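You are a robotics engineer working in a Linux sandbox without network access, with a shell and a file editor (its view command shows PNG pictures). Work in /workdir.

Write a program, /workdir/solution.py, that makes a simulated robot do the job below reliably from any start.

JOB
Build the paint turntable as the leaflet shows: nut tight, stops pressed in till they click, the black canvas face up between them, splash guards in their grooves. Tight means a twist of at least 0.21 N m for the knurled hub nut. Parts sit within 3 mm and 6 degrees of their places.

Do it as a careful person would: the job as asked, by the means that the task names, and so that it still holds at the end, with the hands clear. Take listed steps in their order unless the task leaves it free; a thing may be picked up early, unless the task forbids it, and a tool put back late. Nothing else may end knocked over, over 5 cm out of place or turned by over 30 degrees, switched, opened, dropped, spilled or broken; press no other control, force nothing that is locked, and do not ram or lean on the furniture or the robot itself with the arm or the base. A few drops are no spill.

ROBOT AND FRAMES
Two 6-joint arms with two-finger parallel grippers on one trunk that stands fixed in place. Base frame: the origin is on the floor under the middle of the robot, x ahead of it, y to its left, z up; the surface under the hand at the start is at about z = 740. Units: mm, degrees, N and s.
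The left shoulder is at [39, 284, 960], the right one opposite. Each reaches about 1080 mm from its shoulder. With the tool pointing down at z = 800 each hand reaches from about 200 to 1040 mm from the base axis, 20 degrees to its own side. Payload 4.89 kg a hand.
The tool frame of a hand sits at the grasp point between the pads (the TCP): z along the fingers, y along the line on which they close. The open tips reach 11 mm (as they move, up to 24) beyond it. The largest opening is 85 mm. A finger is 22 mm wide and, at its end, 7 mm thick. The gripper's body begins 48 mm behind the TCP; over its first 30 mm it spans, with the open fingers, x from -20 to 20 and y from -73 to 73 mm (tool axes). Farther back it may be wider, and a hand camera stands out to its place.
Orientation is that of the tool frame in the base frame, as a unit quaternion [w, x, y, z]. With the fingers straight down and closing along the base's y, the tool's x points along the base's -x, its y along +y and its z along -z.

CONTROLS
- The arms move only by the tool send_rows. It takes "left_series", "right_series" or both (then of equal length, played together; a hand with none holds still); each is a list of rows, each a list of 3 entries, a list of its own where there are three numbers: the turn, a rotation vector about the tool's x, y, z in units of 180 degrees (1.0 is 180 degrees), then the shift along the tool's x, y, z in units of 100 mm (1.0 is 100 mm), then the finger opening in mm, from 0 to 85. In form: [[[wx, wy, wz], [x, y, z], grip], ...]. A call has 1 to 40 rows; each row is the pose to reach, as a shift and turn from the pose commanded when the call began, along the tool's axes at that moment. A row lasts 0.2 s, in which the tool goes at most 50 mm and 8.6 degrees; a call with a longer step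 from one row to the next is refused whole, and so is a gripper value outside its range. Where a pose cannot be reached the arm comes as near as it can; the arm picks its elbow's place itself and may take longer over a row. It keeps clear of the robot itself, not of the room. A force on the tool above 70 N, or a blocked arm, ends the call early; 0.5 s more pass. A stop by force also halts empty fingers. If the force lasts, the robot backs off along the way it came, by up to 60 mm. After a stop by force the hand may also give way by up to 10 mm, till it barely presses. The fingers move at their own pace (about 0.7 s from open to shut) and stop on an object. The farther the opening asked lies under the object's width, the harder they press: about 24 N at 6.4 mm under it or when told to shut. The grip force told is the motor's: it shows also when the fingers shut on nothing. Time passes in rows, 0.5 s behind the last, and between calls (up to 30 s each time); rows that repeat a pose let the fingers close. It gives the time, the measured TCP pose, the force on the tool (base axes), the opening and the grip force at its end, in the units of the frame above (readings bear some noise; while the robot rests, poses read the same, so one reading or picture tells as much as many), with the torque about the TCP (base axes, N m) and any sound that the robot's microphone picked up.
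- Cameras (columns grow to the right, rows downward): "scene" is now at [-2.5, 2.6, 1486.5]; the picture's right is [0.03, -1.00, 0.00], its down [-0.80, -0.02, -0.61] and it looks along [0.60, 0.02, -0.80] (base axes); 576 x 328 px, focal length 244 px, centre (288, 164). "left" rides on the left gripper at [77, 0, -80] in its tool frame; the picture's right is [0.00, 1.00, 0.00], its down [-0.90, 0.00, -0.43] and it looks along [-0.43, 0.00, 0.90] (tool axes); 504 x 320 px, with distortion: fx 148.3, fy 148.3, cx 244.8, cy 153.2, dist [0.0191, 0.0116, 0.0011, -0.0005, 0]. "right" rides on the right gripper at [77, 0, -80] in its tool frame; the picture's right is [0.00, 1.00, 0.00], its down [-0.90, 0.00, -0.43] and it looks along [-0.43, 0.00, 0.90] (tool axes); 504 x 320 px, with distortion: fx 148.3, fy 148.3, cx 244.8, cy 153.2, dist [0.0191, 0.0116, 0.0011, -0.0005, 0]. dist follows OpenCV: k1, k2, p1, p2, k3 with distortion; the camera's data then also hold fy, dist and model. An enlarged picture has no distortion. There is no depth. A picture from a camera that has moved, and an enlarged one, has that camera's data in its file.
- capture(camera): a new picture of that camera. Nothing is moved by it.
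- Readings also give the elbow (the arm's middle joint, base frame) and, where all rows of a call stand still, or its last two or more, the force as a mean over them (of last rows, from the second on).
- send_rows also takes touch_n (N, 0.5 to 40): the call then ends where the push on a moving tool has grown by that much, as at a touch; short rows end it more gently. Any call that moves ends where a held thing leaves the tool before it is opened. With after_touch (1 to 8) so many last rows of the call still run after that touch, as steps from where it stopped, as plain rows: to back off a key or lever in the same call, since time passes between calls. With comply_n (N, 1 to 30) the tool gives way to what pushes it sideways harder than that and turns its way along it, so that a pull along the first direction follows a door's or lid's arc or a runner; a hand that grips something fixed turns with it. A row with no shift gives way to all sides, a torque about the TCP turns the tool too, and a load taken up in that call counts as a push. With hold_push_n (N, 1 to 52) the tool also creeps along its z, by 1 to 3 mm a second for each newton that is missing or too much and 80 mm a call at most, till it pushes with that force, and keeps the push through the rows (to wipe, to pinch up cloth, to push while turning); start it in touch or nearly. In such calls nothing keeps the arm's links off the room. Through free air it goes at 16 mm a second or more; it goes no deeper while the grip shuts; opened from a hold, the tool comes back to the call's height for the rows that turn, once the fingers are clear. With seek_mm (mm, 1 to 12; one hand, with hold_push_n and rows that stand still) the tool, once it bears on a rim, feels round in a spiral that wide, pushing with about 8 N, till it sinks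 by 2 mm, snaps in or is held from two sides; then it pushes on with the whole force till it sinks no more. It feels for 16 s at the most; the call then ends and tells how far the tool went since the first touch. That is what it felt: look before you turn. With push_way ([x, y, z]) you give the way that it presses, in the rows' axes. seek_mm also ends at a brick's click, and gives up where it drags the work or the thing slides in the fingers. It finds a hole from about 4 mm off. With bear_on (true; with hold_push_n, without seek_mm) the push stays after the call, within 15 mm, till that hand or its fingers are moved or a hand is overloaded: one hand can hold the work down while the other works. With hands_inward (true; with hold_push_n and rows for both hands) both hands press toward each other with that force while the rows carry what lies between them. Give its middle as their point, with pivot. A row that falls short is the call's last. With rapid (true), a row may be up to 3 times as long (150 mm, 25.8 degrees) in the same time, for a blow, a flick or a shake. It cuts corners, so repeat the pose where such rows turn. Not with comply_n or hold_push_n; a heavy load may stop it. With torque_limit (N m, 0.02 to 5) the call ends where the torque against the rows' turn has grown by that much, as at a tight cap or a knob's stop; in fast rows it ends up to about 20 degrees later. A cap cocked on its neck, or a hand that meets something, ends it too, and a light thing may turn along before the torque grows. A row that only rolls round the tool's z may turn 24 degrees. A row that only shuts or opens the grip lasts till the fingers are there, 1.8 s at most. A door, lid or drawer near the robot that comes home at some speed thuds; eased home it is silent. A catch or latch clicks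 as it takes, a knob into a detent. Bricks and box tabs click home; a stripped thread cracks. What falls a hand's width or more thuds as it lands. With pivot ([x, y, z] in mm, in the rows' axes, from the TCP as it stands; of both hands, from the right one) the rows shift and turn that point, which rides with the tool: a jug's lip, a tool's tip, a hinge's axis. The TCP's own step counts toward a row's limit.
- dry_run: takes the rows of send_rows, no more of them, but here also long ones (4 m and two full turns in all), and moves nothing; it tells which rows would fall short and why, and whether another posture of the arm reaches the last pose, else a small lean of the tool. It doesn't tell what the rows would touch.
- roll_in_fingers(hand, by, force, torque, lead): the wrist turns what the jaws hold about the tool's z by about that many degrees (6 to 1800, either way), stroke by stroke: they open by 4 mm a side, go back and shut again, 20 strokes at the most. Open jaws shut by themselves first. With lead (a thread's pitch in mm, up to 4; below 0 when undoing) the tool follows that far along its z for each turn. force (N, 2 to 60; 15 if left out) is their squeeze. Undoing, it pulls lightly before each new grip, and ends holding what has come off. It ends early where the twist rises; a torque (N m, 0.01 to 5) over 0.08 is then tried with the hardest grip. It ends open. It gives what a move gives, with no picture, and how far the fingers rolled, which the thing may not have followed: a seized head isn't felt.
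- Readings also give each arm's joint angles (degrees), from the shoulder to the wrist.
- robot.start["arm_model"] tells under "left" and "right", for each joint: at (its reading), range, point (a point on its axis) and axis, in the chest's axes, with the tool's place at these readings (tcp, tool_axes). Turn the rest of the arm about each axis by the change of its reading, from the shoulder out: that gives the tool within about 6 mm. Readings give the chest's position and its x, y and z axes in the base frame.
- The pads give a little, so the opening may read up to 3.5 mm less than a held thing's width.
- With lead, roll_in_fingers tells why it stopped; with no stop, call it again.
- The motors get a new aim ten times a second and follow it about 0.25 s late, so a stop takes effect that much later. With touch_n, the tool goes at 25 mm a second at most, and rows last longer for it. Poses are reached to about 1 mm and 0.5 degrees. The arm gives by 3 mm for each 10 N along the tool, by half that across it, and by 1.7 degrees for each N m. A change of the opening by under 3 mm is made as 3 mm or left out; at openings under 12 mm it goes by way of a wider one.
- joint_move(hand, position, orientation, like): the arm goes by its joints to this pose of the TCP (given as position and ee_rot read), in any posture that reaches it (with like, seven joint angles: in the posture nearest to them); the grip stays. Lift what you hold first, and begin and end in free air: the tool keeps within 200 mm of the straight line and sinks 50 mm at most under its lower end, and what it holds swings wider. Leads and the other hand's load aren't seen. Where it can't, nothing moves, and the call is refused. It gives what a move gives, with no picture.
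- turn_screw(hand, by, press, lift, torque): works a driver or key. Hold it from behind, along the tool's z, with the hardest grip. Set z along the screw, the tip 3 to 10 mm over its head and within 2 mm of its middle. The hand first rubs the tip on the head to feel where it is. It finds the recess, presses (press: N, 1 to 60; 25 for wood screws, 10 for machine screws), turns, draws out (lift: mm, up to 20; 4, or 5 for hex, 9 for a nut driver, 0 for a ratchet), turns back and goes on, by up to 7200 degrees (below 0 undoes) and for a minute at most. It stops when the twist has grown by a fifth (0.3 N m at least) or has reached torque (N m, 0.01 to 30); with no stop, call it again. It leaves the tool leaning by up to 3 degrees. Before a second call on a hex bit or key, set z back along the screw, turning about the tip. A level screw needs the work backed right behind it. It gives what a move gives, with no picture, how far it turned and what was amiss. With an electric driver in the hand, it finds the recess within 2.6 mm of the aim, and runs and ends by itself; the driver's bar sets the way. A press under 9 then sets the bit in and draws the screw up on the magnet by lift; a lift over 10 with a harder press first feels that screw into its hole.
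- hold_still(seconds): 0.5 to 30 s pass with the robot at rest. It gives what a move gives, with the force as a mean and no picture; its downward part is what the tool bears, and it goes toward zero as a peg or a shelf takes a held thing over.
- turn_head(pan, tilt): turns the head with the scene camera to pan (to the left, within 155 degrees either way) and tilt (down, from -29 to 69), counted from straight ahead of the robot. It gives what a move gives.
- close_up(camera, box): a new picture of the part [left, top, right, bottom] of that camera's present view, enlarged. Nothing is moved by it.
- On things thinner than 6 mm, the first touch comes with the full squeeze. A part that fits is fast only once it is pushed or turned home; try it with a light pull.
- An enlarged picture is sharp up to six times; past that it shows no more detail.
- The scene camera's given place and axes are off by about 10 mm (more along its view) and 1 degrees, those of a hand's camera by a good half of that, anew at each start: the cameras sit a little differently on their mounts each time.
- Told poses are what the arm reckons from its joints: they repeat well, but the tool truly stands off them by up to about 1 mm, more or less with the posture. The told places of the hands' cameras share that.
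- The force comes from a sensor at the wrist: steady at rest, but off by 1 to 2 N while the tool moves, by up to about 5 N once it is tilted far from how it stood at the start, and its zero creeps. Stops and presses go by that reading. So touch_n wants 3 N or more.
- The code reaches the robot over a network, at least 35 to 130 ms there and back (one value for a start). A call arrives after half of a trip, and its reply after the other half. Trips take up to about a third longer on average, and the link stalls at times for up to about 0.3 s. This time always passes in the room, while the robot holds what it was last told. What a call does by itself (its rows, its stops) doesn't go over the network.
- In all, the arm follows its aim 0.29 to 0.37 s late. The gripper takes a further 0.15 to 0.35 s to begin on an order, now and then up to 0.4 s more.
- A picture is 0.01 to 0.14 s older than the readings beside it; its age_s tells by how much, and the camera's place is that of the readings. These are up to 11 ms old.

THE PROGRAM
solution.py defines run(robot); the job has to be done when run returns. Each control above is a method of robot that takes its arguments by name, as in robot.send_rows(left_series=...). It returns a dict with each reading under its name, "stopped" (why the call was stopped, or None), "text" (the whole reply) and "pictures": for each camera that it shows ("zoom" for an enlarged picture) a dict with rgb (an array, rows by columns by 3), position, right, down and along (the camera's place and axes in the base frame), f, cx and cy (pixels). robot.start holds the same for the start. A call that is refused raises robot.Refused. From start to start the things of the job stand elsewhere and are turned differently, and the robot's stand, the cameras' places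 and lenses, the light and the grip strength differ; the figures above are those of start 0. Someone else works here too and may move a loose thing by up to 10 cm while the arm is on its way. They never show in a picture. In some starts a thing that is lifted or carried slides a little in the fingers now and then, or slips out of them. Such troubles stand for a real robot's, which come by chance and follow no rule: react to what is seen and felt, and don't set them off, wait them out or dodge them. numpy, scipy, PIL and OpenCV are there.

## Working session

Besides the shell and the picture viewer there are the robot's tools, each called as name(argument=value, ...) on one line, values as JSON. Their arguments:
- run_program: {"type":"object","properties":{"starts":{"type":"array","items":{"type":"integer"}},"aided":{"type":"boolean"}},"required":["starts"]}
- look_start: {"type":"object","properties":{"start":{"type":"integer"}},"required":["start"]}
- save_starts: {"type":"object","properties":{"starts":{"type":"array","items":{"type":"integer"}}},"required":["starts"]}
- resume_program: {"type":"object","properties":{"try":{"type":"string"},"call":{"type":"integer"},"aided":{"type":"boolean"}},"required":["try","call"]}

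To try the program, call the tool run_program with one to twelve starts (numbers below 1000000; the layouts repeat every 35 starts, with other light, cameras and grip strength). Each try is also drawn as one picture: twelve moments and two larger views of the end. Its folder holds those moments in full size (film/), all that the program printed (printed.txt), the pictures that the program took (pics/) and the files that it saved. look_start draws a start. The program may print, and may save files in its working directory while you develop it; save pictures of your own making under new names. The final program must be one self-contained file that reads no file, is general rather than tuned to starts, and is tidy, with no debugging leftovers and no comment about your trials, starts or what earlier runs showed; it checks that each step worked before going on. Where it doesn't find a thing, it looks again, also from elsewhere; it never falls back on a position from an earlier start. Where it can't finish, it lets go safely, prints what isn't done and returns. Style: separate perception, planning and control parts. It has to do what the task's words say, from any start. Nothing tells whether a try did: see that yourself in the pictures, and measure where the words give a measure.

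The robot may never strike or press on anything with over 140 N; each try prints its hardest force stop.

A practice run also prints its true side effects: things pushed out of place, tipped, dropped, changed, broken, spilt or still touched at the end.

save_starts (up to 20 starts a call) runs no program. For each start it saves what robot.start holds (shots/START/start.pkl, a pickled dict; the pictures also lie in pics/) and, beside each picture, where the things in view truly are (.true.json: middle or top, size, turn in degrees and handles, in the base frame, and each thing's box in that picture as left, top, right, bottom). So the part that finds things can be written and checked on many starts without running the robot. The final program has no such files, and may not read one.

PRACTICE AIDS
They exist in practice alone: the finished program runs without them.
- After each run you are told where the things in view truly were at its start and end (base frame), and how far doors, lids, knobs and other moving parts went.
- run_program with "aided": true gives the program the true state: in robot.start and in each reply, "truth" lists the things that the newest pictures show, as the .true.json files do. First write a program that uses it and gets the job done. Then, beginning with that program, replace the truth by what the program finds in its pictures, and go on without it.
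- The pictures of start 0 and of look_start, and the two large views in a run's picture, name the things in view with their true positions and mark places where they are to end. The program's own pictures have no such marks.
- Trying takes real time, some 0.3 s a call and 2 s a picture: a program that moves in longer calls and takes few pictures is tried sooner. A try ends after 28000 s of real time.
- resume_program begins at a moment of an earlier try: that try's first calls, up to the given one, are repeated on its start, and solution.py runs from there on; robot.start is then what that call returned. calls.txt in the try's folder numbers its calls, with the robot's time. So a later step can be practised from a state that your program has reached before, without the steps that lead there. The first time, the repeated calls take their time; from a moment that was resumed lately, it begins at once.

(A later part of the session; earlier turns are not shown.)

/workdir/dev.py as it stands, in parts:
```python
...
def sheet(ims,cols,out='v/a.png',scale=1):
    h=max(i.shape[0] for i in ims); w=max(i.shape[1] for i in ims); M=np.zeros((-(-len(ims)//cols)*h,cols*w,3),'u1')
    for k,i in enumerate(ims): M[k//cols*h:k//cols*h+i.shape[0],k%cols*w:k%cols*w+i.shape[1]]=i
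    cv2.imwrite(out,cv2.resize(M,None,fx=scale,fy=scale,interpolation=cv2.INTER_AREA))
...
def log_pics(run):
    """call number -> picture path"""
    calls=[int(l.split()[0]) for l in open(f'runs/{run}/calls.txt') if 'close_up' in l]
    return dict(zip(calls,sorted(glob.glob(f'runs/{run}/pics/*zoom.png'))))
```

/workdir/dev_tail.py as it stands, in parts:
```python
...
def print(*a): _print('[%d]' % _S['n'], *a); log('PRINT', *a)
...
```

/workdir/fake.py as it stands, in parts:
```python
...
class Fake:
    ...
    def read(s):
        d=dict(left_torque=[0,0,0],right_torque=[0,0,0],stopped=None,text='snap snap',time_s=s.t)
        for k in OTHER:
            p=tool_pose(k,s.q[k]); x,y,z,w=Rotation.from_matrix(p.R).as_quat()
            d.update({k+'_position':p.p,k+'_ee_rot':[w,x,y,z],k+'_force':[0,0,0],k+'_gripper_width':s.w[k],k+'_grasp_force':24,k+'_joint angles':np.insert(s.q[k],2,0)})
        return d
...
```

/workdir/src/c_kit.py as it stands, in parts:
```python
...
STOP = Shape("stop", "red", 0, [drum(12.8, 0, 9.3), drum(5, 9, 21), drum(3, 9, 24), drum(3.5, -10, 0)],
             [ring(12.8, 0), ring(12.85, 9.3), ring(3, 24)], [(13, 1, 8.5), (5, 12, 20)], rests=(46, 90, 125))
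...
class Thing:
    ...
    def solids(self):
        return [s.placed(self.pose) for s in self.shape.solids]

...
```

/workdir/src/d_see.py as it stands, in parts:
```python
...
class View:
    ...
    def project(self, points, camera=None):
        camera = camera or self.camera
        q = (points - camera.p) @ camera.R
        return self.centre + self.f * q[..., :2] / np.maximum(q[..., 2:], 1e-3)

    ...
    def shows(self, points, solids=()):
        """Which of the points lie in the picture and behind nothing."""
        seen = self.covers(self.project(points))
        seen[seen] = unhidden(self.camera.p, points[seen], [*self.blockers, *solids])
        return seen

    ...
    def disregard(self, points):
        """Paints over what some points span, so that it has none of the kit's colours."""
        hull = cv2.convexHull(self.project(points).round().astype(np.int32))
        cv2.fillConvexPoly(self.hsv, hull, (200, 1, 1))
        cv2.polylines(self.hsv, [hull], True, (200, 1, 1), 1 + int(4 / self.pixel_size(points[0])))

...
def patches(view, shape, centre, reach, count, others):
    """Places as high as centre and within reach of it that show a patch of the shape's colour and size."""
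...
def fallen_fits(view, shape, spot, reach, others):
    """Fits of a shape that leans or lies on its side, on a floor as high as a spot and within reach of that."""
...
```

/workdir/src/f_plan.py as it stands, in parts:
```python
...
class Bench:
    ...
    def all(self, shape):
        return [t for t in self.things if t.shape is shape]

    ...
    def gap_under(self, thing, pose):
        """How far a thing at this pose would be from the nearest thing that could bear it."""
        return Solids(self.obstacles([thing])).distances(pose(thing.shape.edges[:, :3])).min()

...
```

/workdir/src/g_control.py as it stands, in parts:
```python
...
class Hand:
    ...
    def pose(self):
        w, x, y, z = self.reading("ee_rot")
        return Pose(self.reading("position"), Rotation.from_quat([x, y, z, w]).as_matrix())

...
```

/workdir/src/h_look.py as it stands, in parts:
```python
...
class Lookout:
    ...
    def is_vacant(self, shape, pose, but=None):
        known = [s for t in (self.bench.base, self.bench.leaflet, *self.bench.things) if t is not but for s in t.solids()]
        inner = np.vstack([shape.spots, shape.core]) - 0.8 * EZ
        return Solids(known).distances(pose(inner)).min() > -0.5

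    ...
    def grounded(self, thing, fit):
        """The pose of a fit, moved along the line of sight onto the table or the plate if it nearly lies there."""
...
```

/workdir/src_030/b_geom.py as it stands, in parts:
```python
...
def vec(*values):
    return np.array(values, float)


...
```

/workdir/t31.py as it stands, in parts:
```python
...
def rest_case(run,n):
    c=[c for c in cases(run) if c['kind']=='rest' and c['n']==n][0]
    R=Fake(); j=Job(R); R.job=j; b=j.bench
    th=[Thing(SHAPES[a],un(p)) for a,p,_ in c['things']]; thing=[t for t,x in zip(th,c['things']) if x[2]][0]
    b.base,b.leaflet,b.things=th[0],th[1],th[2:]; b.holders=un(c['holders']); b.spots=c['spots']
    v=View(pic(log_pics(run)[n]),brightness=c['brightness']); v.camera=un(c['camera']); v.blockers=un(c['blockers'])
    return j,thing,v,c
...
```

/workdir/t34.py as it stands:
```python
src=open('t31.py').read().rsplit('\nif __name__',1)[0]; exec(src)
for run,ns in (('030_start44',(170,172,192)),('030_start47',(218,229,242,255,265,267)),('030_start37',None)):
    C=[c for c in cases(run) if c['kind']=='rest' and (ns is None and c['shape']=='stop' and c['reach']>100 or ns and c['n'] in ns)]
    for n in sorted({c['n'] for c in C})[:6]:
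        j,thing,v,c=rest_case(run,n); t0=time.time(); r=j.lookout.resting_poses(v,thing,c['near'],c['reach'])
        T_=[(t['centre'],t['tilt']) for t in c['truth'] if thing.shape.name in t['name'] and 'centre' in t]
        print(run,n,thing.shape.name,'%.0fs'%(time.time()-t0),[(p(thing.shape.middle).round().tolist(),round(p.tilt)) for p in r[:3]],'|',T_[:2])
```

```bash
cd /workdir; cat src/j_job.py; cat dev_tail.py; cat mk.py; cat lg.sh
```

```text
# ======================================================================================
# The job, step by step as the leaflet shows it
# ======================================================================================

NUT_TWIST, STOP_PUSHES = 0.3, (27.0, 38.0)


class Job:
    def __init__(self, robot):
        self.rig = Rig(robot)
        self.bench, self.lookout = self.rig.bench, Lookout(self.rig)
        self.carrier = Carrier(self.rig, self.lookout)
        self.left, self.right = self.rig.hands["left"], self.rig.hands["right"]
        self.clicks = collections.Counter()

    def steps(self):
        return [("find the kit", self.survey), ("lay the first washer on the base", self.first_washer),
                ("put on the thrust bearing", self.bearing), ("put on the hub", self.hub),
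                ("lay in the orange arm", self.orange_arm), ("lay the green arm across it", self.green_arm),
                ("lay on the second washer", self.second_washer), ("put on the nut", self.nut),
                ("tighten the nut", self.tighten_nut), ("put in the stops", self.stops),
                ("press the stops home", self.press_stops), ("lay in the canvas", self.canvas),
                ("square the cross to the base", self.square_cross), ("put in the splash guards", self.guards)]

    def the(self, shape):
        return self.bench.all(shape)[0]

    def loose(self, shape):
        """One of this kind that is not mounted yet."""
        return min((t for t in self.bench.all(shape) if not t.parent), key=lambda t: t.pose.p[1] - t.pose.p[0])

    def mounted(self, shape):
        return sum(thing.parent is not None for thing in self.bench.all(shape))

    def bars(self):
        return [self.the(ORANGE_BAR), self.the(GREEN_BAR)]

    def see_cross(self, hand):
        self.rig.give_room(hand)
        self.lookout.update_cross(hand)

    def survey(self):
        for hand in (self.right, self.left):
            hand.go(hand.pose.at_height(max(PARKED[hand.side].p[2], hand.pose.p[2])))
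            hand.sweep([solve_joints(hand.side, PARKED[hand.side])], 44, 7.8)
        self.lookout.overview()
        self.lookout.calibrate(self.left)
        self.lookout.measure_leaflet(self.left)
        self.lookout.calibrate(self.right)
        self.rig.give_room(self.left)
        self.lookout.take_stock(self.left)

    def mount(self, shape, seat):
        """Mounts a part of this kind; if the cross leaves no room for that, turns the cross first."""
        thing = self.loose(shape)
        try:
            self.carrier.mount(thing, seat)
        except Cramped:
            if not self.the(GREEN_BAR).parent:
                raise
            self.see_cross(self.left)
            self.turn_for(thing, seat)
            self.carrier.mount(thing, seat)

    def on_spindle(self, shape, poses):
        self.mount(shape, Seat(self.bench.base, poses, SPINDLE_TOP - poses[0].p[2], SPINDLE_TIP, 0.3))

    def on_stud(self, shape, parent, poses, marks, turn):
        entry = self.the(HUB).pose.p[2] + STUD_TOP - (parent.pose @ poses[0]).p[2]
        self.mount(shape, Seat(parent, poses, entry, marks, turn))

    def first_washer(self):
        self.on_spindle(WASHER, turns_at(0, PLATE_TOP))

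    def bearing(self):
        self.on_spindle(BEARING, turns_at(0, PLATE_TOP + WASHER.height))

    def hub(self):
        self.on_spindle(HUB, turns_at(0, PLATE_TOP + WASHER.height + BEARING.height, QUARTERS))

    def orange_arm(self):
        self.on_stud(ORANGE_BAR, self.the(HUB), turns_at(0, HUB_DECK, QUARTERS), LUG_MARKS, 8)

    def green_arm(self):
        self.on_stud(GREEN_BAR, self.the(ORANGE_BAR), turns_at(0, 0, (90, 270)), NOTCH_MARKS, 8)

    def second_washer(self):
        self.on_stud(WASHER, self.the(HUB), turns_at(0, HUB_DECK + BAR_HEIGHT), STUD_TIP, 0.3)

    def nut(self):
        self.on_stud(NUT, self.the(HUB), turns_at(0, STUD_TOP - 8), STUD_TIP, 0.3)

    def straddle_bar(self, hand, options, opening):
        """Puts the fingers on either side of a bar's end, at the first of some tool poses to which there is a way."""
        self.rig.give_room(hand)
        hand.grip = opening
        for tool in options:
            try:
                self.rig.travel(hand, tool.raised(40))
            except NoWay:
                continue
            if hand.feel(tool, 4.0, 3.0) > 3:
                hand.go(tool.raised(40))
                raise Setback("the fingers did not get round the cross arm")
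            return tool
        raise Setback("there is no way to the cross arm")

    def over_nut(self):
        return tips_at(self.the(NUT).pose(3.5 * EZ), tool_down(EZ), 46)

    def tighten_nut(self):
        """The left hand keeps the cross from turning while the right one runs the nut down."""
        holder, turner = self.left, self.right
        self.see_cross(holder)
        space = self.rig.space(holder, other_at=self.over_nut())
        holds = [straddle(end, 85, lean, 32) for end in bar_ends(self.bars()) for lean in (45, 55, 35)]
        self.straddle_bar(holder, cheapest(holds, lambda t: space.line_cost([t, t.raised(40)], gripper_balls(32))), 32)
        try:
            self.run_nut_down(turner)
        finally:
            self.rig.park(turner)
            holder.go(holder.pose.raised(40))

    def run_nut_down(self, hand):
        nut, tight = self.the(NUT), self.the(HUB).pose.p[2] + HUB_DECK + BAR_HEIGHT + WASHER.height
        hand.grip = 46.0
        self.rig.travel(hand, self.over_nut().raised(40))
        if not self.lookout.update(hand, nut):
            raise Setback("the nut is not to be seen")
        tool = self.over_nut()
        hand.settle(tool.raised(40))
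        try:
            if hand.feel(tool, 5.0) > 2:
                raise Setback("the fingers did not get round the nut")
            is_tight = hand.screw(nut.pose.p[2] - tight, NUT_PITCH, NUT_TWIST)
            nut.pose = nut.pose.at_height(tight if is_tight else max(tight, nut.pose.p[2] + hand.pose.p[2] - tool.p[2]))
        finally:
            hand.go(hand.pose.raised(40), tool.raised(40))
        if not is_tight or not self.lookout.confirm(hand, nut):
            raise Setback("the nut did not come tight")

    def stops(self):
        """A peg that misses its hole tips the cross till nearly the same depth, so these seats allow little slack."""
        self.see_cross(self.left)
        for bar, x in list(itertools.product(self.bars(), (STOP_CIRCLE, -STOP_CIRCLE)))[self.mounted(STOP):]:
            self.mount(STOP, Seat(bar, turns_at(x, BAR_HEIGHT + 1), 9, ring(10, BAR_HEIGHT, x)[::4, :3], 1.0, 0.3))

    def cross_turned(self, angle, plan):
        """What a planner gives if the cross were turned by an angle."""
        hub = self.the(HUB)
        pose = hub.pose
        self.bench.move(hub, pose.turned(angle * EZ))
        result = plan()
        self.bench.move(hub, pose)
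        return result

    def turn_cross(self, angle, tolerance):
        """Turns the cross by one of its ends."""
        hand, hub = self.left, self.the(HUB)
        goal = hub.pose.yaw + angle
        for _ in range(4):
            angle = wrap(goal - hub.pose.yaw)
            if abs(angle) < tolerance:
                return
            rotor = [t for t in self.bench.things if t.rides_on(hub)]
            space, sweep = self.rig.space_alone(hand, rotor), angle + math.copysign(1.2, angle)

            def arc(tool, count):
                return [tool.turned(a * EZ, hub.pose.p) for a in np.linspace(0, sweep, count)]

            ends = cheapest([straddle(end, 94, 0, 36) for end in bar_ends(self.bars())],
                            lambda tool: space.line_cost(arc(tool, 4), gripper_balls(36)))
            tool = self.straddle_bar(hand, ends, 36)
            hand.jaws(28)
            hand.play(paced(lambda t: tool.turned(t * sweep * EZ, hub.pose.p), 6, 3), touch_n=7.0)
            hand.jaws(36)
            hand.go(hand.pose.raised(45), step=12)
            self.bench.move(hub, hub.pose.turned(angle * EZ))
            self.lookout.update_cross(hand)
        raise Setback("the cross does not stay as it is turned")

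    def turn_for(self, thing, seat):
        """Turns the cross to where it leaves most room for getting a thing to its seat."""
        def cost(angle):
            return self.cross_turned(angle, lambda: self.carrier.hardship(thing, seat)) + abs(angle) / 90

        self.turn_cross(min(range(-45, 45, 15), key=cost), 4)

    def press_stops(self):
        for bar in self.bars():
            if self.clicks[bar] < 2:
                self.press_pair(bar)

    def press_pair(self, bar):
        """Presses the stops of a bar together, one with each hand, so that the cross does not tip."""
        pair = [stop for stop in self.bench.all(STOP) if stop.parent is bar]

        def plan():
            spaces = [self.rig.space_alone(hand) for hand in (self.left, self.right)]
            return pressing_poses(spaces, [stop.pose(STOP.height * EZ) for stop in pair])

        self.see_cross(self.left)
        if plan()[1] is None:
            self.turn_cross(min((45, -45), key=lambda angle: self.cross_turned(angle, plan)[0]), 6)
        tools = plan()[1]
        if tools is None:
            raise Setback("the hands cannot get at two opposite stops")
        for side, hand in self.rig.hands.items():
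            hand.grip = 0.0
            self.rig.travel(hand, tools[side].raised(25))
        for side, hand in self.rig.hands.items():
            stop = min(pair, key=lambda s: s.pose.gap(tools[side])[0])
            seen = self.lookout.sight(hand, stop)
            if not seen:
                raise Setback("a stop is not under the fingers")
            tools[side] = tools[side].shifted(seen.p - stop.pose.p)
        for push in STOP_PUSHES:
            self.clicks[bar] += self.rig.press_both(tools, push)
            if self.clicks[bar] >= 2:
                break
        else:
            print(f"Heard {self.clicks[bar]} of 2 clicks on the {bar.shape.name}, pressing with {push} N.")
        for stop in pair:
            stop.pose = stop.pose.at_height(bar.pose.p[2] + BAR_HEIGHT)

    def canvas(self):
        canvas, hub = self.the(CANVAS), self.the(HUB)
        seat = Seat(hub, turns_at(0, HUB_DECK + BAR_HEIGHT + 10, QUARTERS), 14)
        self.see_cross(self.left)
        pose = next(self.lookout.sights_from_above(self.left, canvas, 235, 20), None)
        if pose:
            canvas.pose = pose
        else:
            self.lookout.find_again(self.left, canvas)
        self.turn_for(canvas, seat)
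        self.see_cross(self.right)
        self.mount(CANVAS, seat)

    def square_cross(self):
        self.turn_cross(wrap(self.bench.base.pose.yaw - self.the(CANVAS).pose.yaw, 90), 2.5)

    def guards(self):
        for side in QUARTERS[self.mounted(GUARD):]:
            frame = upright(0, 0, 0, side)
            grooves = frame(np.vstack([ring(4, POST_TOP, GROOVE, y)[::4, :3] for y in (114, -114)]))
            poses = [frame @ pose for pose in turns_at(GROOVE, PLATE_TOP, (90, 270))]
            self.mount(GUARD, Seat(self.bench.base, poses, POST_TOP - PLATE_TOP, grooves, 2.0, is_snug=True))

    def perform(self, name, step):
        """Does a step, taking it up again after a setback."""
        for tries_left in (3, 2, 1, 0):
            try:
                return step()
            except Setback as setback:
                if not tries_left or self.left.load or self.right.load:
                    raise
                print(f"Again: {name}, as {setback}.")

    def withdraw(self):
        """Sets down whatever a hand still holds and takes both hands away."""
        for hand in (self.left, self.right):
            try:
                if hand.load:
                    hand.feel(hand.pose.raised(TABLE_Z - 3 - hand.load.pose.p[2]), 4.0)
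                    hand.let_go(min(85.0, hand.width + 12))
                    hand.go(hand.pose.shifted(-50 * hand.pose.R[:, 2]), step=14)
                if self.bench.leaflet:
                    self.rig.park(hand)
            except Setback as setback:
                print(f"The {hand.side} hand stays where it is: {setback}.")


def run(robot):
    job = Job(robot)
    steps = job.steps()
    try:
        while steps:
            job.perform(*steps[0])
            steps.pop(0)
    except (Missing, Setback) as reason:
        print(f"Stopped, as {reason}. Not done: {'; '.join(name for name, _ in steps)}.")
    job.withdraw()


# ---------------------------------------------------------------- development wrapper
import json, time, traceback
np.set_printoptions(precision=2, suppress=True, linewidth=200)
_LOG = open('log.txt', 'w'); _S = dict(n=RESUME['n'] if RESUME else 0, t=0, truth=[], pics=0)
SHAPES = {s.name: s for s in (BASE, HUB, LEAFLET, ORANGE_BAR, GREEN_BAR, WASHER, BEARING, NUT, STOP, CANVAS, GUARD)}
TRUE = {'base': 'turntable base', 'hub': 'turntable hub', 'stop': 'canvas stop', 'canvas': 'primed canvas'}
def log(*a):
    _LOG.write('[%d %.0fs] ' % (_S['n'], _S['t']) + ' '.join(str(x) for x in a) + '\n'); _LOG.flush()
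_print = print
def print(*a): _print('[%d]' % _S['n'], *a); log('PRINT', *a)
def vs_truth(shape, pose):
    zs = shape.edges[:, 2]; c = pose((0, 0, (zs.max() + (-10 if shape is STOP else 0)) / 2))
    T = [t for t in _S['truth'] if TRUE.get(shape.name, shape.name) in t['name'] and 'centre' in t]
    if not T: return ''
    t = min(T, key=lambda t: np.linalg.norm(c - t['centre']))
    return ' | err %s yaw %.1f truetilt %s' % ((c - t['centre']).round(1), wrap(pose.yaw - t['yaw'], shape.period or 1e-9) if shape.period else 0, t['tilt'])
_call = Link.call
def _call2(self, name, **a):
    _S['n'] += 1
    try: r = _call(self, name, **a)
    except Setback as e: log('REFUSED', name, e); raise
    _S['t'] = r.get('time_s', _S['t'])
    if name in ('close_up', 'capture'): _S['pics'] += 1; _S['truth'] = r.get('truth') or []
    heard = [l for l in r['text'].splitlines() if l.startswith('heard') or 'heard:' in l]
    sides = [s for s in OTHER if s + '_series' in a or a.get('hand') == s]
    if r['stopped'] or heard or name == 'roll_in_fingers' or len(sides) == 2 or 'touch_n' in a:
        log('  ', name, [(s[0], r[s + '_position'], r[s + '_force'], r[s + '_gripper_width']) for s in sides], (r['stopped'] or '')[:110], heard or '', r.get('fingers rolled', ''))
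    return r
Link.call = _call2
def wrap_method(cls, name, after=None, before=None):
    f = getattr(cls, name)
    def g(self, *a, **k):
        b = before(self, *a, **k) if before else None
        r = f(self, *a, **k)
        if after: after(self, r, b, *a, **k)
        return r
    setattr(cls, name, g)
_fits = []
_Fit = Fit.__init__
def _fit2(self, *a): _Fit(self, *a); _fits.append(self); del _fits[:-60]
Fit.__init__ = _fit2
def _bestfit():
    f = max(_fits, key=lambda f: f.support * min(1, 0.3 + f.colour), default=None)
    return 'no fit' if not f else 'merit %.2f sup %.2f col %.2f shown %.2f n %d (%d fits)' % (f.merit, f.support, f.colour, f.shown, f.count, len(_fits))
def _after_sight(self, r, b, hand, thing, *a, **k):
    log('sight', hand.side[0], thing.shape.name, _bestfit(), 'NONE' + vs_truth(thing.shape, thing.pose) if r is None else 'moved %s %.1f' % ((r.p - thing.pose.p)[:2], wrap(r.yaw - thing.pose.yaw)) + vs_truth(thing.shape, r))
wrap_method(Lookout, 'sight', _after_sight, lambda *a, **k: _fits.clear())
def _before_load(self, hand): _fits.clear(); return hand.hold
def _after_load(self, r, b, hand):
    log('load', hand.side[0], hand.load.shape.name, _bestfit(), 'hold change', hand.hold.p - b.p, rotvec_of(hand.hold.R @ b.R.T), vs_truth(hand.load.shape, hand.load.pose))
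wrap_method(Lookout, 'measure_load', _after_load, _before_load)
wrap_method(Lookout, 'calibrate', lambda s, r, b, h: log('cal', h.side, h.mount.p, rotvec_of(h.mount.R), vs_truth(BASE, s.bench.base.pose)))
wrap_method(Lookout, 'find_again', lambda s, r, b, h, t: log('found again', t.shape.name, t.pose.p, vs_truth(t.shape, t.pose)))
wrap_method(Lookout, 'find_base', lambda s, r, b, h: log('found base', s.bench.base.pose.p, vs_truth(BASE, s.bench.base.pose)))
wrap_method(Lookout, 'take_stock', lambda s, r, b, h: log('stock', s.bench.leaflet.pose.p, s.bench.leaflet.pose.yaw, [(t.shape.name[:5], *t.pose.p[:2].round().tolist()) for t in s.bench.things]))
wrap_method(Hand, 'seize', lambda s, r, b, t, g: log('seize', s.side[0], t.shape.name, r, 'width', s.width, 'force', s.reading('grasp_force'), 'tool', s.pose.p, s.pose.R[:, 2]))
wrap_method(Carrier, 'reach_for', lambda s, r, b, t, seat, m: log('plan', t.shape.name, r[2].side, 'cost %.1f' % r[2].cost, 'wide', r[2].grasp.wide, 'pinch' * r[2].grasp.is_pinch, '' if r[1] is seat else 'VIA tilt %.0f' % r[2].place.tilt))
wrap_method(Carrier, 'lower', lambda s, r, b, h, place, seat: log('lower', r, 'off', h.load.pose.p - place.p))
wrap_method(Hand, 'dip', lambda s, r, b, *a: log('dip', r))
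wrap_method(Hand, 'force_at_rest', lambda s, r, b: log('   at rest', r, s.reading('torque'), 'before', b, 'tool', s.pose.p), lambda s: (s.reading('force'), s.reading('torque')))
wrap_method(Carrier, 'drag', lambda s, r, b, bar: log('dragged', r, b.p, b.yaw, '->', bar.pose.p, bar.pose.yaw), lambda s, bar: bar.pose)
wrap_method(Rig, 'press_both', lambda s, r, b, *a: log('pressed', r))
import pickle
def _plain(o):
    if isinstance(o, Pose): return ('Pose', o.p, o.R)
    if isinstance(o, Solid): return ('Solid', o.pose.p, o.pose.R, o.half, o.is_round)
    if isinstance(o, Shape): return ('Shape', o.name)
    if isinstance(o, (list, tuple)): return [_plain(x) for x in o]
    return o
_CASES = open('cases.pkl', 'wb'); _views = []
_hl = Lookout.look
def _look2(self, *a): v = _hl(self, *a); _views[:] = [v]; return v
Lookout.look = _look2
def _case(kind, L, hand, thing, guess, **k):
    v = _views[0]
    pickle.dump(dict(kind=kind, n=_S['n'], side=hand.side, shape=thing.shape.name, guess=_plain(guess), tool=_plain(hand.pose), mount=_plain(hand.mount), brightness=v.brightness,
                     blockers=_plain(v.blockers), others=_plain(L.bench.solids([thing])), truth=_S['truth'], **k), _CASES); _CASES.flush()
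wrap_method(Lookout, 'sight', lambda s, r, b, hand, thing, *a, **k: _case('sight', s, hand, thing, thing.pose, args=a, kw=k, result=_plain(r)))
wrap_method(Lookout, 'measure_load', lambda s, r, b, hand: _case('load', s, hand, hand.load, b, result=_plain(hand.load.pose)), lambda s, hand: hand.load.pose)
def _P(p): return [p.p.tolist(), p.R.tolist()]
def dump(job, step):
    b = job.bench; things = [b.base, b.leaflet, *b.things]
    d = dict(n=_S['n'], step=step, things=[[t.shape.name, _P(t.pose), things.index(t.parent) if t.parent in things else None] for t in things],
             holders=[[_P(s.pose), s.half.tolist(), s.is_round] for s in b.holders],
             spots=[p.tolist() for p in b.spots],
             hands={s: dict(mount=_P(h.mount), brightness=h.brightness, grip=h.grip, lens={k: float(h.lens[k]) for k in ('f', 'cx', 'cy')}) for s, h in job.rig.hands.items()},
             readings={k: v for k, v in job.rig.link.readings.items() if k.startswith(('left_', 'right_'))})
    json.dump(d, open('state_%02d.json' % step, 'w'), default=lambda o: np.asarray(o).tolist())
def restore(robot):
    robot.start = {**RESUME['readings'], **robot.start, 'pictures': {s: dict(h['lens'], rgb=np.zeros((320, 504, 3))) for s, h in RESUME['hands'].items()}}
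    job = Job(robot); b = job.bench
    things = [Thing(SHAPES[n], Pose(*p)) for n, p, _ in RESUME['things']]
    for t, (_, _, k) in zip(things, RESUME['things']): t.parent = None if k is None else things[k]
    b.base, b.leaflet, b.things = things[0], things[1], things[2:]
    b.holders = [Solid(Pose(*p), h, r) for p, h, r in RESUME['holders']]
    b.spots = [np.array(p) for p in RESUME.get('spots', [])]
    for s, h in RESUME['hands'].items():
        hand = job.rig.hands[s]; hand.mount, hand.brightness, hand.grip = Pose(*h['mount']), h['brightness'], h['grip']
    return job
_steps = Job.steps
def _steps2(job):
    def wrapped(k, name, f):
        def g():
            if k: dump(job, k)
            log('=== STEP', k, name, 'cpu %.0f' % time.process_time(), 'pics', _S['pics']); f()
        return g
    return [(name, wrapped(k, name, f)) for k, (name, f) in enumerate(_steps(job))][RESUME['step'] if RESUME else 0:LAST + 1]
Job.steps = _steps2
_run, _Job = run, Job
def run(robot):
    global Job
    if RESUME:
        job = restore(robot); Job = lambda robot: job
    try: _run(robot)
    except Exception: print(traceback.format_exc()[-900:])
    log('END cpu %.0f' % time.process_time(), 'pics', _S['pics'])
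def _truths(shape): return [(t['centre'], t['yaw'], t['tilt']) for t in _S['truth'] if TRUE.get(shape.name, shape.name) in t['name'] and 'centre' in t]
def _after_rest(s, r, b, view, thing, near, reach):
    log('resting', thing.shape.name, 'reach', reach, 'cpu %.0f' % (time.process_time() - b), [(p(thing.shape.middle).round().tolist(), round(p.tilt)) for p in r[:3]], '| truth', _truths(thing.shape))
    pickle.dump(dict(kind='rest', n=_S['n'], shape=thing.shape.name, camera=_plain(view.camera), brightness=view.brightness, blockers=_plain(view.blockers), near=near, reach=reach, truth=_S['truth'],
                     things=[(t.shape.name, _plain(t.pose), t is thing) for t in (s.bench.base, s.bench.leaflet, *s.bench.things)], holders=_plain(s.bench.holders), spots=s.bench.spots, result=_plain(r)), _CASES); _CASES.flush()
wrap_method(Lookout, 'resting_poses', _after_rest, lambda *a: time.process_time())
"""mk.py [final] | [state.json] [last_step] [extra.py]"""
import sys,os,json
src=''.join(open('src/'+f).read() for f in sorted(os.listdir('src')) if f.endswith('.py'))
a=sys.argv[1:]
if 'final' not in a:
    st=[x for x in a if x.endswith('.json')]; last=[int(x) for x in a if x.isdigit()]; ex=[x for x in a if x.endswith('.py')]
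    R=json.load(open(st[0])) if st else None
    src+='\nRESUME = %r\nLAST = %d\n'%(R,last[0] if last else 99)+open('dev_tail.py').read()+''.join(open(x).read() for x in ex)
    if R: print('resume at call',R['n'],'step',R['step'])
open('solution.py','w').write(src); compile(src,'solution.py','exec')
#!/bin/bash
# lg.sh run [from] [to] : compact log
awk -v a=${2:-0} -v b=${3:-99999} '{n=substr($1,2)+0; if(n>=a && n<=b) print}' runs/$1/log.txt | grep -v "send_rows\|load_at" | sed -e 's/splash guard/guard/; s/merit [0-9.]* //; s/ shown [0-9.]*//; s/  */ /g; s/hold change/hc/; s/truetilt/tt/' | cut -c1-${4:-170}
```

```bash
cd /workdir; cat > t35.py <<'E'
src=open('t31.py').read().rsplit('\nif __name__',1)[0]; exec(src)
ims=[]
for run,n in (('030_start44',170),('030_start44',172),('030_start44',192),('030_start47',218),('030_start47',242),('030_start37',206)):
    j,thing,v,c=rest_case(run,n)
    im=cv2.resize((v.rgb[:,:,::-1]*255).astype('u1'),None,fx=1,fy=1)
    for t in c['truth']:
        if thing.shape.name in t['name'] and 'centre' in t:
            p=v.project(np.array([t['centre']]))[0]; cv2.circle(im,tuple(int(x) for x in p),16,(0,255,255),1)
    print(run,n,im.shape,[(t['centre'],t['tilt']) for t in c['truth'] if thing.shape.name in t['name'] and 'centre' in t], c['near'])
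    ims.append(im)
sheet(ims,2)
E
python3 t35.py
```

```text
030_start44 170 (319, 504, 3) [([858.0, 9.0, 741.0], 0), ([705.0, -110.0, 758.0], 0)] [873.1   13.61 740.  ]
030_start44 172 (319, 504, 3) [([858.0, 9.0, 741.0], 0), ([705.0, -110.0, 758.0], 0)] [873.1   13.61 740.  ]
030_start44 192 (319, 504, 3) [([551.0, -30.0, 753.0], 90), ([442.0, 35.0, 761.0], 0), ([388.0, 35.0, 761.0], 0)] [526.35 -29.72 740.  ]
030_start47 218 (319, 504, 3) [([506.0, 141.0, 752.0], 125), ([392.0, 235.0, 761.0], 0), ([338.0, 235.0, 761.0], 0)] [455.19 169.87 740.  ]
030_start47 242 (319, 504, 3) [([506.0, 141.0, 752.0], 125), ([392.0, 235.0, 761.0], 0), ([338.0, 235.0, 761.0], 0)] [455.19 169.87 740.  ]
030_start37 206 (319, 504, 3) [([294.0, 20.0, 754.0], 42), ([392.0, 85.0, 761.0], 0), ([338.0, 85.0, 761.0], 0)] [394.37  21.05 740.  ]
```

View /workdir/v/a.png

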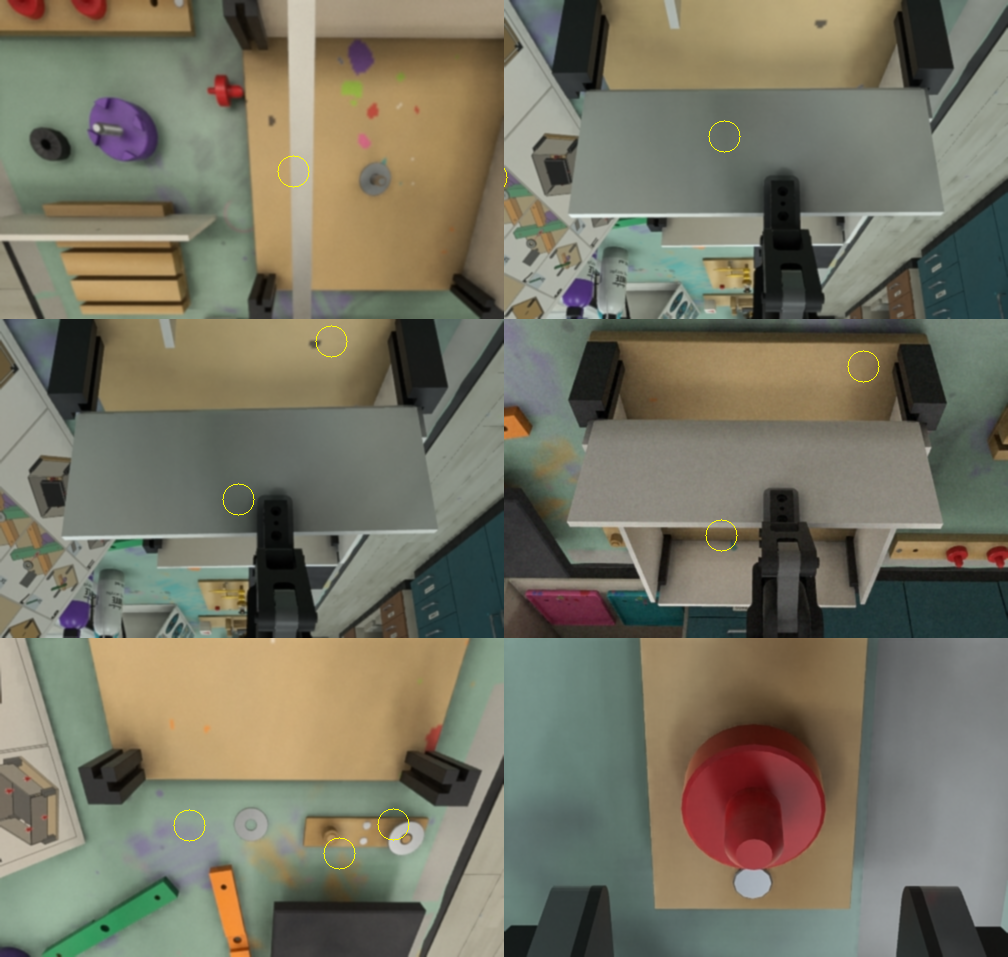

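```bash
cd /workdir; ls runs/030_start44/pics | grep zoom.png | wc -l; grep -c close_up runs/030_start44/calls.txt; ls runs/030_start44/pics | grep png | head -12; ls runs/030_start44/pics | grep png | tail -4; grep close_up runs/030_start44/calls.txt | head -5; ls runs/029_start44/pics | grep zoom.png | wc -l; grep -c close_up runs/029_start44/calls.txt
```

```text
160
160
000_left.png
000_right.png
000_scene.png
008_scene.png
009_zoom.png
012_zoom.png
014_zoom.png
017_zoom.png
020_zoom.png
022_zoom.png
025_zoom.png
031_zoom.png
954_zoom.png
957_zoom.png
990_zoom.png
993_zoom.png
7 12.0 s close_up
9 20.9 s close_up
11 25.9 s close_up
13 28.9 s close_up
15 33.2 s close_up
45
45
```

```bash
cd /workdir; ls runs/030_start44/pics | grep png | tr '\n' ' ' | cut -c1-2600
```

```text
000_left.png 000_right.png 000_scene.png 008_scene.png 009_zoom.png 012_zoom.png 014_zoom.png 017_zoom.png 020_zoom.png 022_zoom.png 025_zoom.png 031_zoom.png 033_zoom.png 036_zoom.png 038_zoom.png 041_zoom.png 047_zoom.png 050_zoom.png 053_zoom.png 056_zoom.png 058_zoom.png 061_zoom.png 063_zoom.png 065_zoom.png 069_zoom.png 076_zoom.png 086_zoom.png 089_zoom.png 091_zoom.png 094_zoom.png 101_zoom.png 1022_zoom.png 1025_zoom.png 103_zoom.png 1064_zoom.png 1067_zoom.png 106_zoom.png 108_zoom.png 1099_zoom.png 1102_zoom.png 1133_zoom.png 1136_zoom.png 115_zoom.png 1178_zoom.png 1184_zoom.png 118_zoom.png 1190_zoom.png 1193_zoom.png 120_zoom.png 1224_zoom.png 1227_zoom.png 123_zoom.png 1260_zoom.png 1264_zoom.png 1296_zoom.png 1299_zoom.png 129_zoom.png 132_zoom.png 1334_zoom.png 1337_zoom.png 134_zoom.png 136_zoom.png 1377_zoom.png 1381_zoom.png 1417_zoom.png 1420_zoom.png 143_zoom.png 1452_zoom.png 1455_zoom.png 146_zoom.png 148_zoom.png 1493_zoom.png 1502_zoom.png 1508_zoom.png 150_zoom.png 1512_zoom.png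 1543_zoom.png 1546_zoom.png 157_zoom.png 1580_zoom.png 1583_zoom.png 159_zoom.png 1617_zoom.png 161_zoom.png 1620_zoom.png 1648_zoom.png 164_zoom.png 1651_zoom.png 1657_zoom.png 1659_zoom.png 1661_zoom.png 1663_zoom.png 1669_zoom.png 1673_zoom.png 170_zoom.png 1727_zoom.png 172_zoom.png 1730_zoom.png 175_zoom.png 1763_zoom.png 177_zoom.png 182_zoom.png 184_zoom.png 192_zoom.png 196_zoom.png 205_zoom.png 208_zoom.png 210_zoom.png 212_zoom.png 214_zoom.png 217_zoom.png 220_zoom.png 229_zoom.png 231_zoom.png 234_zoom.png 236_zoom.png 238_zoom.png 242_zoom.png 248_zoom.png 251_zoom.png 292_zoom.png 296_zoom.png 343_zoom.png 346_zoom.png 383_zoom.png 387_zoom.png 404_zoom.png 407_zoom.png 413_zoom.png 416_zoom.png 448_zoom.png 452_zoom.png 484_zoom.png 488_zoom.png 527_zoom.png 530_zoom.png 557_zoom.png 559_zoom.png 565_zoom.png 568_zoom.png 614_zoom.png 617_zoom.png 655_zoom.png 658_zoom.png 693_zoom.png 696_zoom.png 726_zoom.png 729_zoom.png 761_zoom.png 764_zoom.png 797_zoom.png 800_zoom.png 829_zoom.png 833_zoom.png 866_zoom.png 873_zoom.png 880_zoom.png 883_zoom.png 916_zoom.png 919_zoom.png 954_zoom.png 957_zoom.png 990_zoom.png 993_zoom.png 
```

```bash
cd /workdir; sed -i "s|sorted(glob.glob(f'runs/{run}/pics/\*zoom.png'))|sorted(glob.glob(f'runs/{run}/pics/*zoom.png'),key=lambda p:int(os.path.basename(p).split('_')[0]))|" dev.py; python3 t35.py >/dev/null; python3 t34.py
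```

```text
030_start44 170 washer 13s [] | [([858.0, 9.0, 741.0], 0), ([705.0, -110.0, 758.0], 0)]
030_start44 172 washer 12s [([858.0, 10.0, 745.0], 15), ([859.0, 9.0, 741.0], 0), ([857.0, 15.0, 761.0], 12)] | [([858.0, 9.0, 741.0], 0), ([705.0, -110.0, 758.0], 0)]
030_start44 192 stop 6s [] | [([551.0, -30.0, 753.0], 90), ([442.0, 35.0, 761.0], 0)]
030_start47 218 stop 5s [([508.0, 141.0, 753.0], 78), ([507.0, 143.0, 760.0], 12), ([510.0, 142.0, 748.0], 12)] | [([506.0, 141.0, 752.0], 125), ([392.0, 235.0, 761.0], 0)]
030_start47 229 stop 5s [([509.0, 140.0, 746.0], 10), ([507.0, 143.0, 760.0], 159), ([509.0, 140.0, 747.0], 13)] | [([506.0, 141.0, 752.0], 125), ([392.0, 235.0, 761.0], 0)]
030_start47 242 stop 5s [([510.0, 143.0, 745.0], 0), ([511.0, 143.0, 746.0], 7), ([510.0, 143.0, 747.0], 8)] | [([506.0, 141.0, 752.0], 125), ([392.0, 235.0, 761.0], 0)]
030_start47 255 stop 5s [([503.0, 138.0, 762.0], 124), ([507.0, 142.0, 754.0], 128), ([507.0, 142.0, 754.0], 128)] | [([506.0, 141.0, 752.0], 125), ([392.0, 235.0, 761.0], 0)]
030_start47 265 stop 3s [] | [([506.0, 141.0, 752.0], 125), ([392.0, 235.0, 761.0], 0)]
030_start47 267 stop 5s [([507.0, 143.0, 760.0], 7), ([507.0, 143.0, 760.0], 7), ([507.0, 143.0, 760.0], 7)] | [([506.0, 141.0, 752.0], 125), ([392.0, 235.0, 761.0], 0)]
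030_start37 206 stop 6s [([295.0, 21.0, 752.0], 43), ([295.0, 21.0, 752.0], 43), ([295.0, 21.0, 752.0], 43)] | [([294.0, 20.0, 754.0], 42), ([392.0, 85.0, 761.0], 0)]
030_start37 219 stop 5s [([295.0, 20.0, 752.0], 43), ([295.0, 20.0, 752.0], 43), ([295.0, 20.0, 752.0], 43)] | [([294.0, 20.0, 754.0], 42), ([392.0, 86.0, 761.0], 0)]
030_start37 230 stop 5s [([295.0, 20.0, 752.0], 44), ([295.0, 20.0, 752.0], 44), ([295.0, 20.0, 752.0], 43)] | [([294.0, 20.0, 754.0], 42), ([392.0, 86.0, 761.0], 0)]
030_start37 243 stop 5s [([295.0, 20.0, 752.0], 44), ([295.0, 20.0, 752.0], 44), ([295.0, 20.0, 752.0], 44)] | [([294.0, 20.0, 754.0], 42), ([392.0, 86.0, 761.0], 0)]
030_start37 249 stop 5s [([295.0, 21.0, 752.0], 42), ([295.0, 21.0, 752.0], 42), ([295.0, 21.0, 752.0], 42)] | [([294.0, 20.0, 754.0], 42), ([392.0, 86.0, 761.0], 0)]
030_start37 259 stop 2s [] | [([294.0, 20.0, 754.0], 42), ([392.0, 86.0, 761.0], 0)]
```

View /workdir/v/a.png

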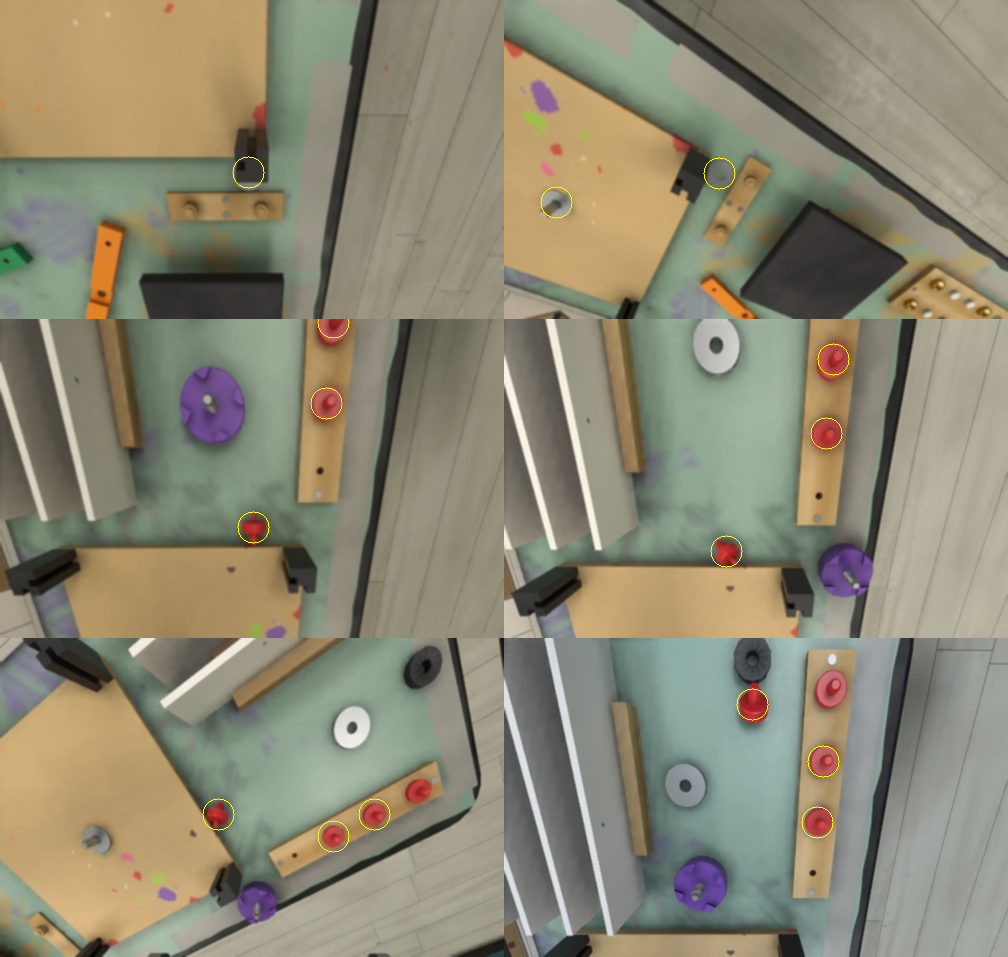

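```bash
cd /workdir; cat > t36.py <<'E'
src=open('t31.py').read().rsplit('\nif __name__',1)[0]; exec(src)
j,thing,v,c=rest_case('030_start44',192)
L=j.lookout; b=j.bench; shape=STOP; others=b.solids([thing])
for fellow in (t for t in b.all(shape) if t is not thing):
    if v.shows(fellow.pose(shape.spots), b.solids([thing, fellow])).any(): v.disregard(fellow.pose(shape.edges[:, :3]))
for floor in (0,17,60):
    print(floor,patches(v,shape,vec(*c['near'][:2],740+floor+13),280,2,others))
    for fit in fallen_fits(v,shape,vec(*c['near'][:2],740+floor),280,others):
        p=L.grounded(thing,fit)
        print('  ',p(shape.middle).round(),round(p.tilt),'%.2f %.2f %.2f'%(fit.merit,fit.support,fit.shown),L.is_vacant(shape,p,thing),b.gap_under(thing,p).round(1),p(shape.edges[:, :3])[:, 2].min().round(1))
E
python3 t36.py; ./lg.sh 030_start44 188 215 230
```

```text
0 [[552.61 -31.3  753.  ]]
   [549. -31. 746.] 7 0.54 0.54 1.00 True 0.0 740.0
   [557. -38. 760.] 9 0.52 0.62 1.00 True 2.0 753.6
   [547. -31. 771.] 82 0.70 0.77 1.00 True 15.0 757.7
   [558. -30. 742.] 134 0.57 0.64 1.00 True -13.5 726.5
   [558. -30. 742.] 135 0.57 0.63 1.00 True -14.2 725.8
17 [[548.32 -31.3  770.  ]]
   [549. -31. 746.] 7 0.55 0.55 1.00 True 0.0 740.0
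   [557. -38. 761.] 9 0.53 0.63 1.00 True 2.5 754.2
   [546. -31. 773.] 82 0.77 0.77 1.00 True 17.0 759.6
   [557. -30. 745.] 135 0.58 0.64 1.00 True -11.3 728.7
   [557. -29. 743.] 135 0.57 0.63 1.00 True -12.9 727.1
60 [[539.76 -31.3  813.  ]]
   [550. -31. 789.] 6 0.40 0.50 1.00 True 26.3 783.4
   [547. -31. 773.] 82 0.77 0.77 1.00 True 16.8 759.4
   [546. -32. 775.] 98 0.63 0.63 1.00 True 20.8 761.6
   [542. -32. 804.] 93 0.60 0.62 1.00 True 31.8 791.2
[188 500s] DROP tumble stop [526.35 -29.72 784.88]
[190 503s] PRINT stop: dropped
[192 505s] resting stop reach 280 cpu 7 [([444.0, 33.0, 770.0], 163), ([392.0, 32.0, 772.0], 21), ([443.0, 34.0, 763.0], 3)] | truth [([551.0, -30.0, 753.0], -90.0, 90), ([442.0, 35.0, 761.0], -180.0, 0), ([388.0, 35.0, 761.0], -1
[196 520s] resting stop reach 35 cpu 2 [] | truth [([551.0, -30.0, 753.0], -90.0, 90), ([442.0, 35.0, 761.0], -180.0, 0), ([388.0, 35.0, 761.0], -180.0, 0)]
[196 520s] resting stop reach 35 cpu 2 [] | truth [([551.0, -30.0, 753.0], -90.0, 90), ([442.0, 35.0, 761.0], -180.0, 0), ([388.0, 35.0, 761.0], -180.0, 0)]
[200 535s] resting stop reach 35 cpu 2 [([427.0, 36.0, 790.0], 130)] | truth [([551.0, -30.0, 753.0], -90.0, 90), ([442.0, 35.0, 761.0], -180.0, 0), ([388.0, 35.0, 761.0], -180.0, 0)]
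[200 535s] found again stop [424.72 33.47 792.51] | err [-13.9 2.6 27. ] yaw 0.0 tt 0
[200 535s] PRINT FAILED Cramped('no hand can get at the stop')
[200 535s] ERR (0, 0, 0, 0)
[202 547s] plan guard right cost 1.2 wide 22 
[203 547s] sight r guard sup 0.81 col 0.93 n 166 (1 fits) moved [0.98 1.72] -0.0 | err [1.6 0.4 0.5] yaw 0.0 tt 0
[206 553s] seize r guard True width 4.8 force 38.5 tool [ 395.4 -256.4 842.4] [-0. -0.01 -1. ]
[209 561s] sight r base sup 0.91 col 0.96 n 249 (1 fits) moved [-0.25 -0.41] 0.0 | err [1.2 0.1 0.5] yaw 0.0 tt 0
[214 578s] load r guard sup 0.86 col 0.10 n 194 (60 fits) hc [ 3.39 -0.1 4.48] [-0.01 2.39 -0.01] | err [-0.2 0.7 1.3] yaw 0.3 tt 2
```

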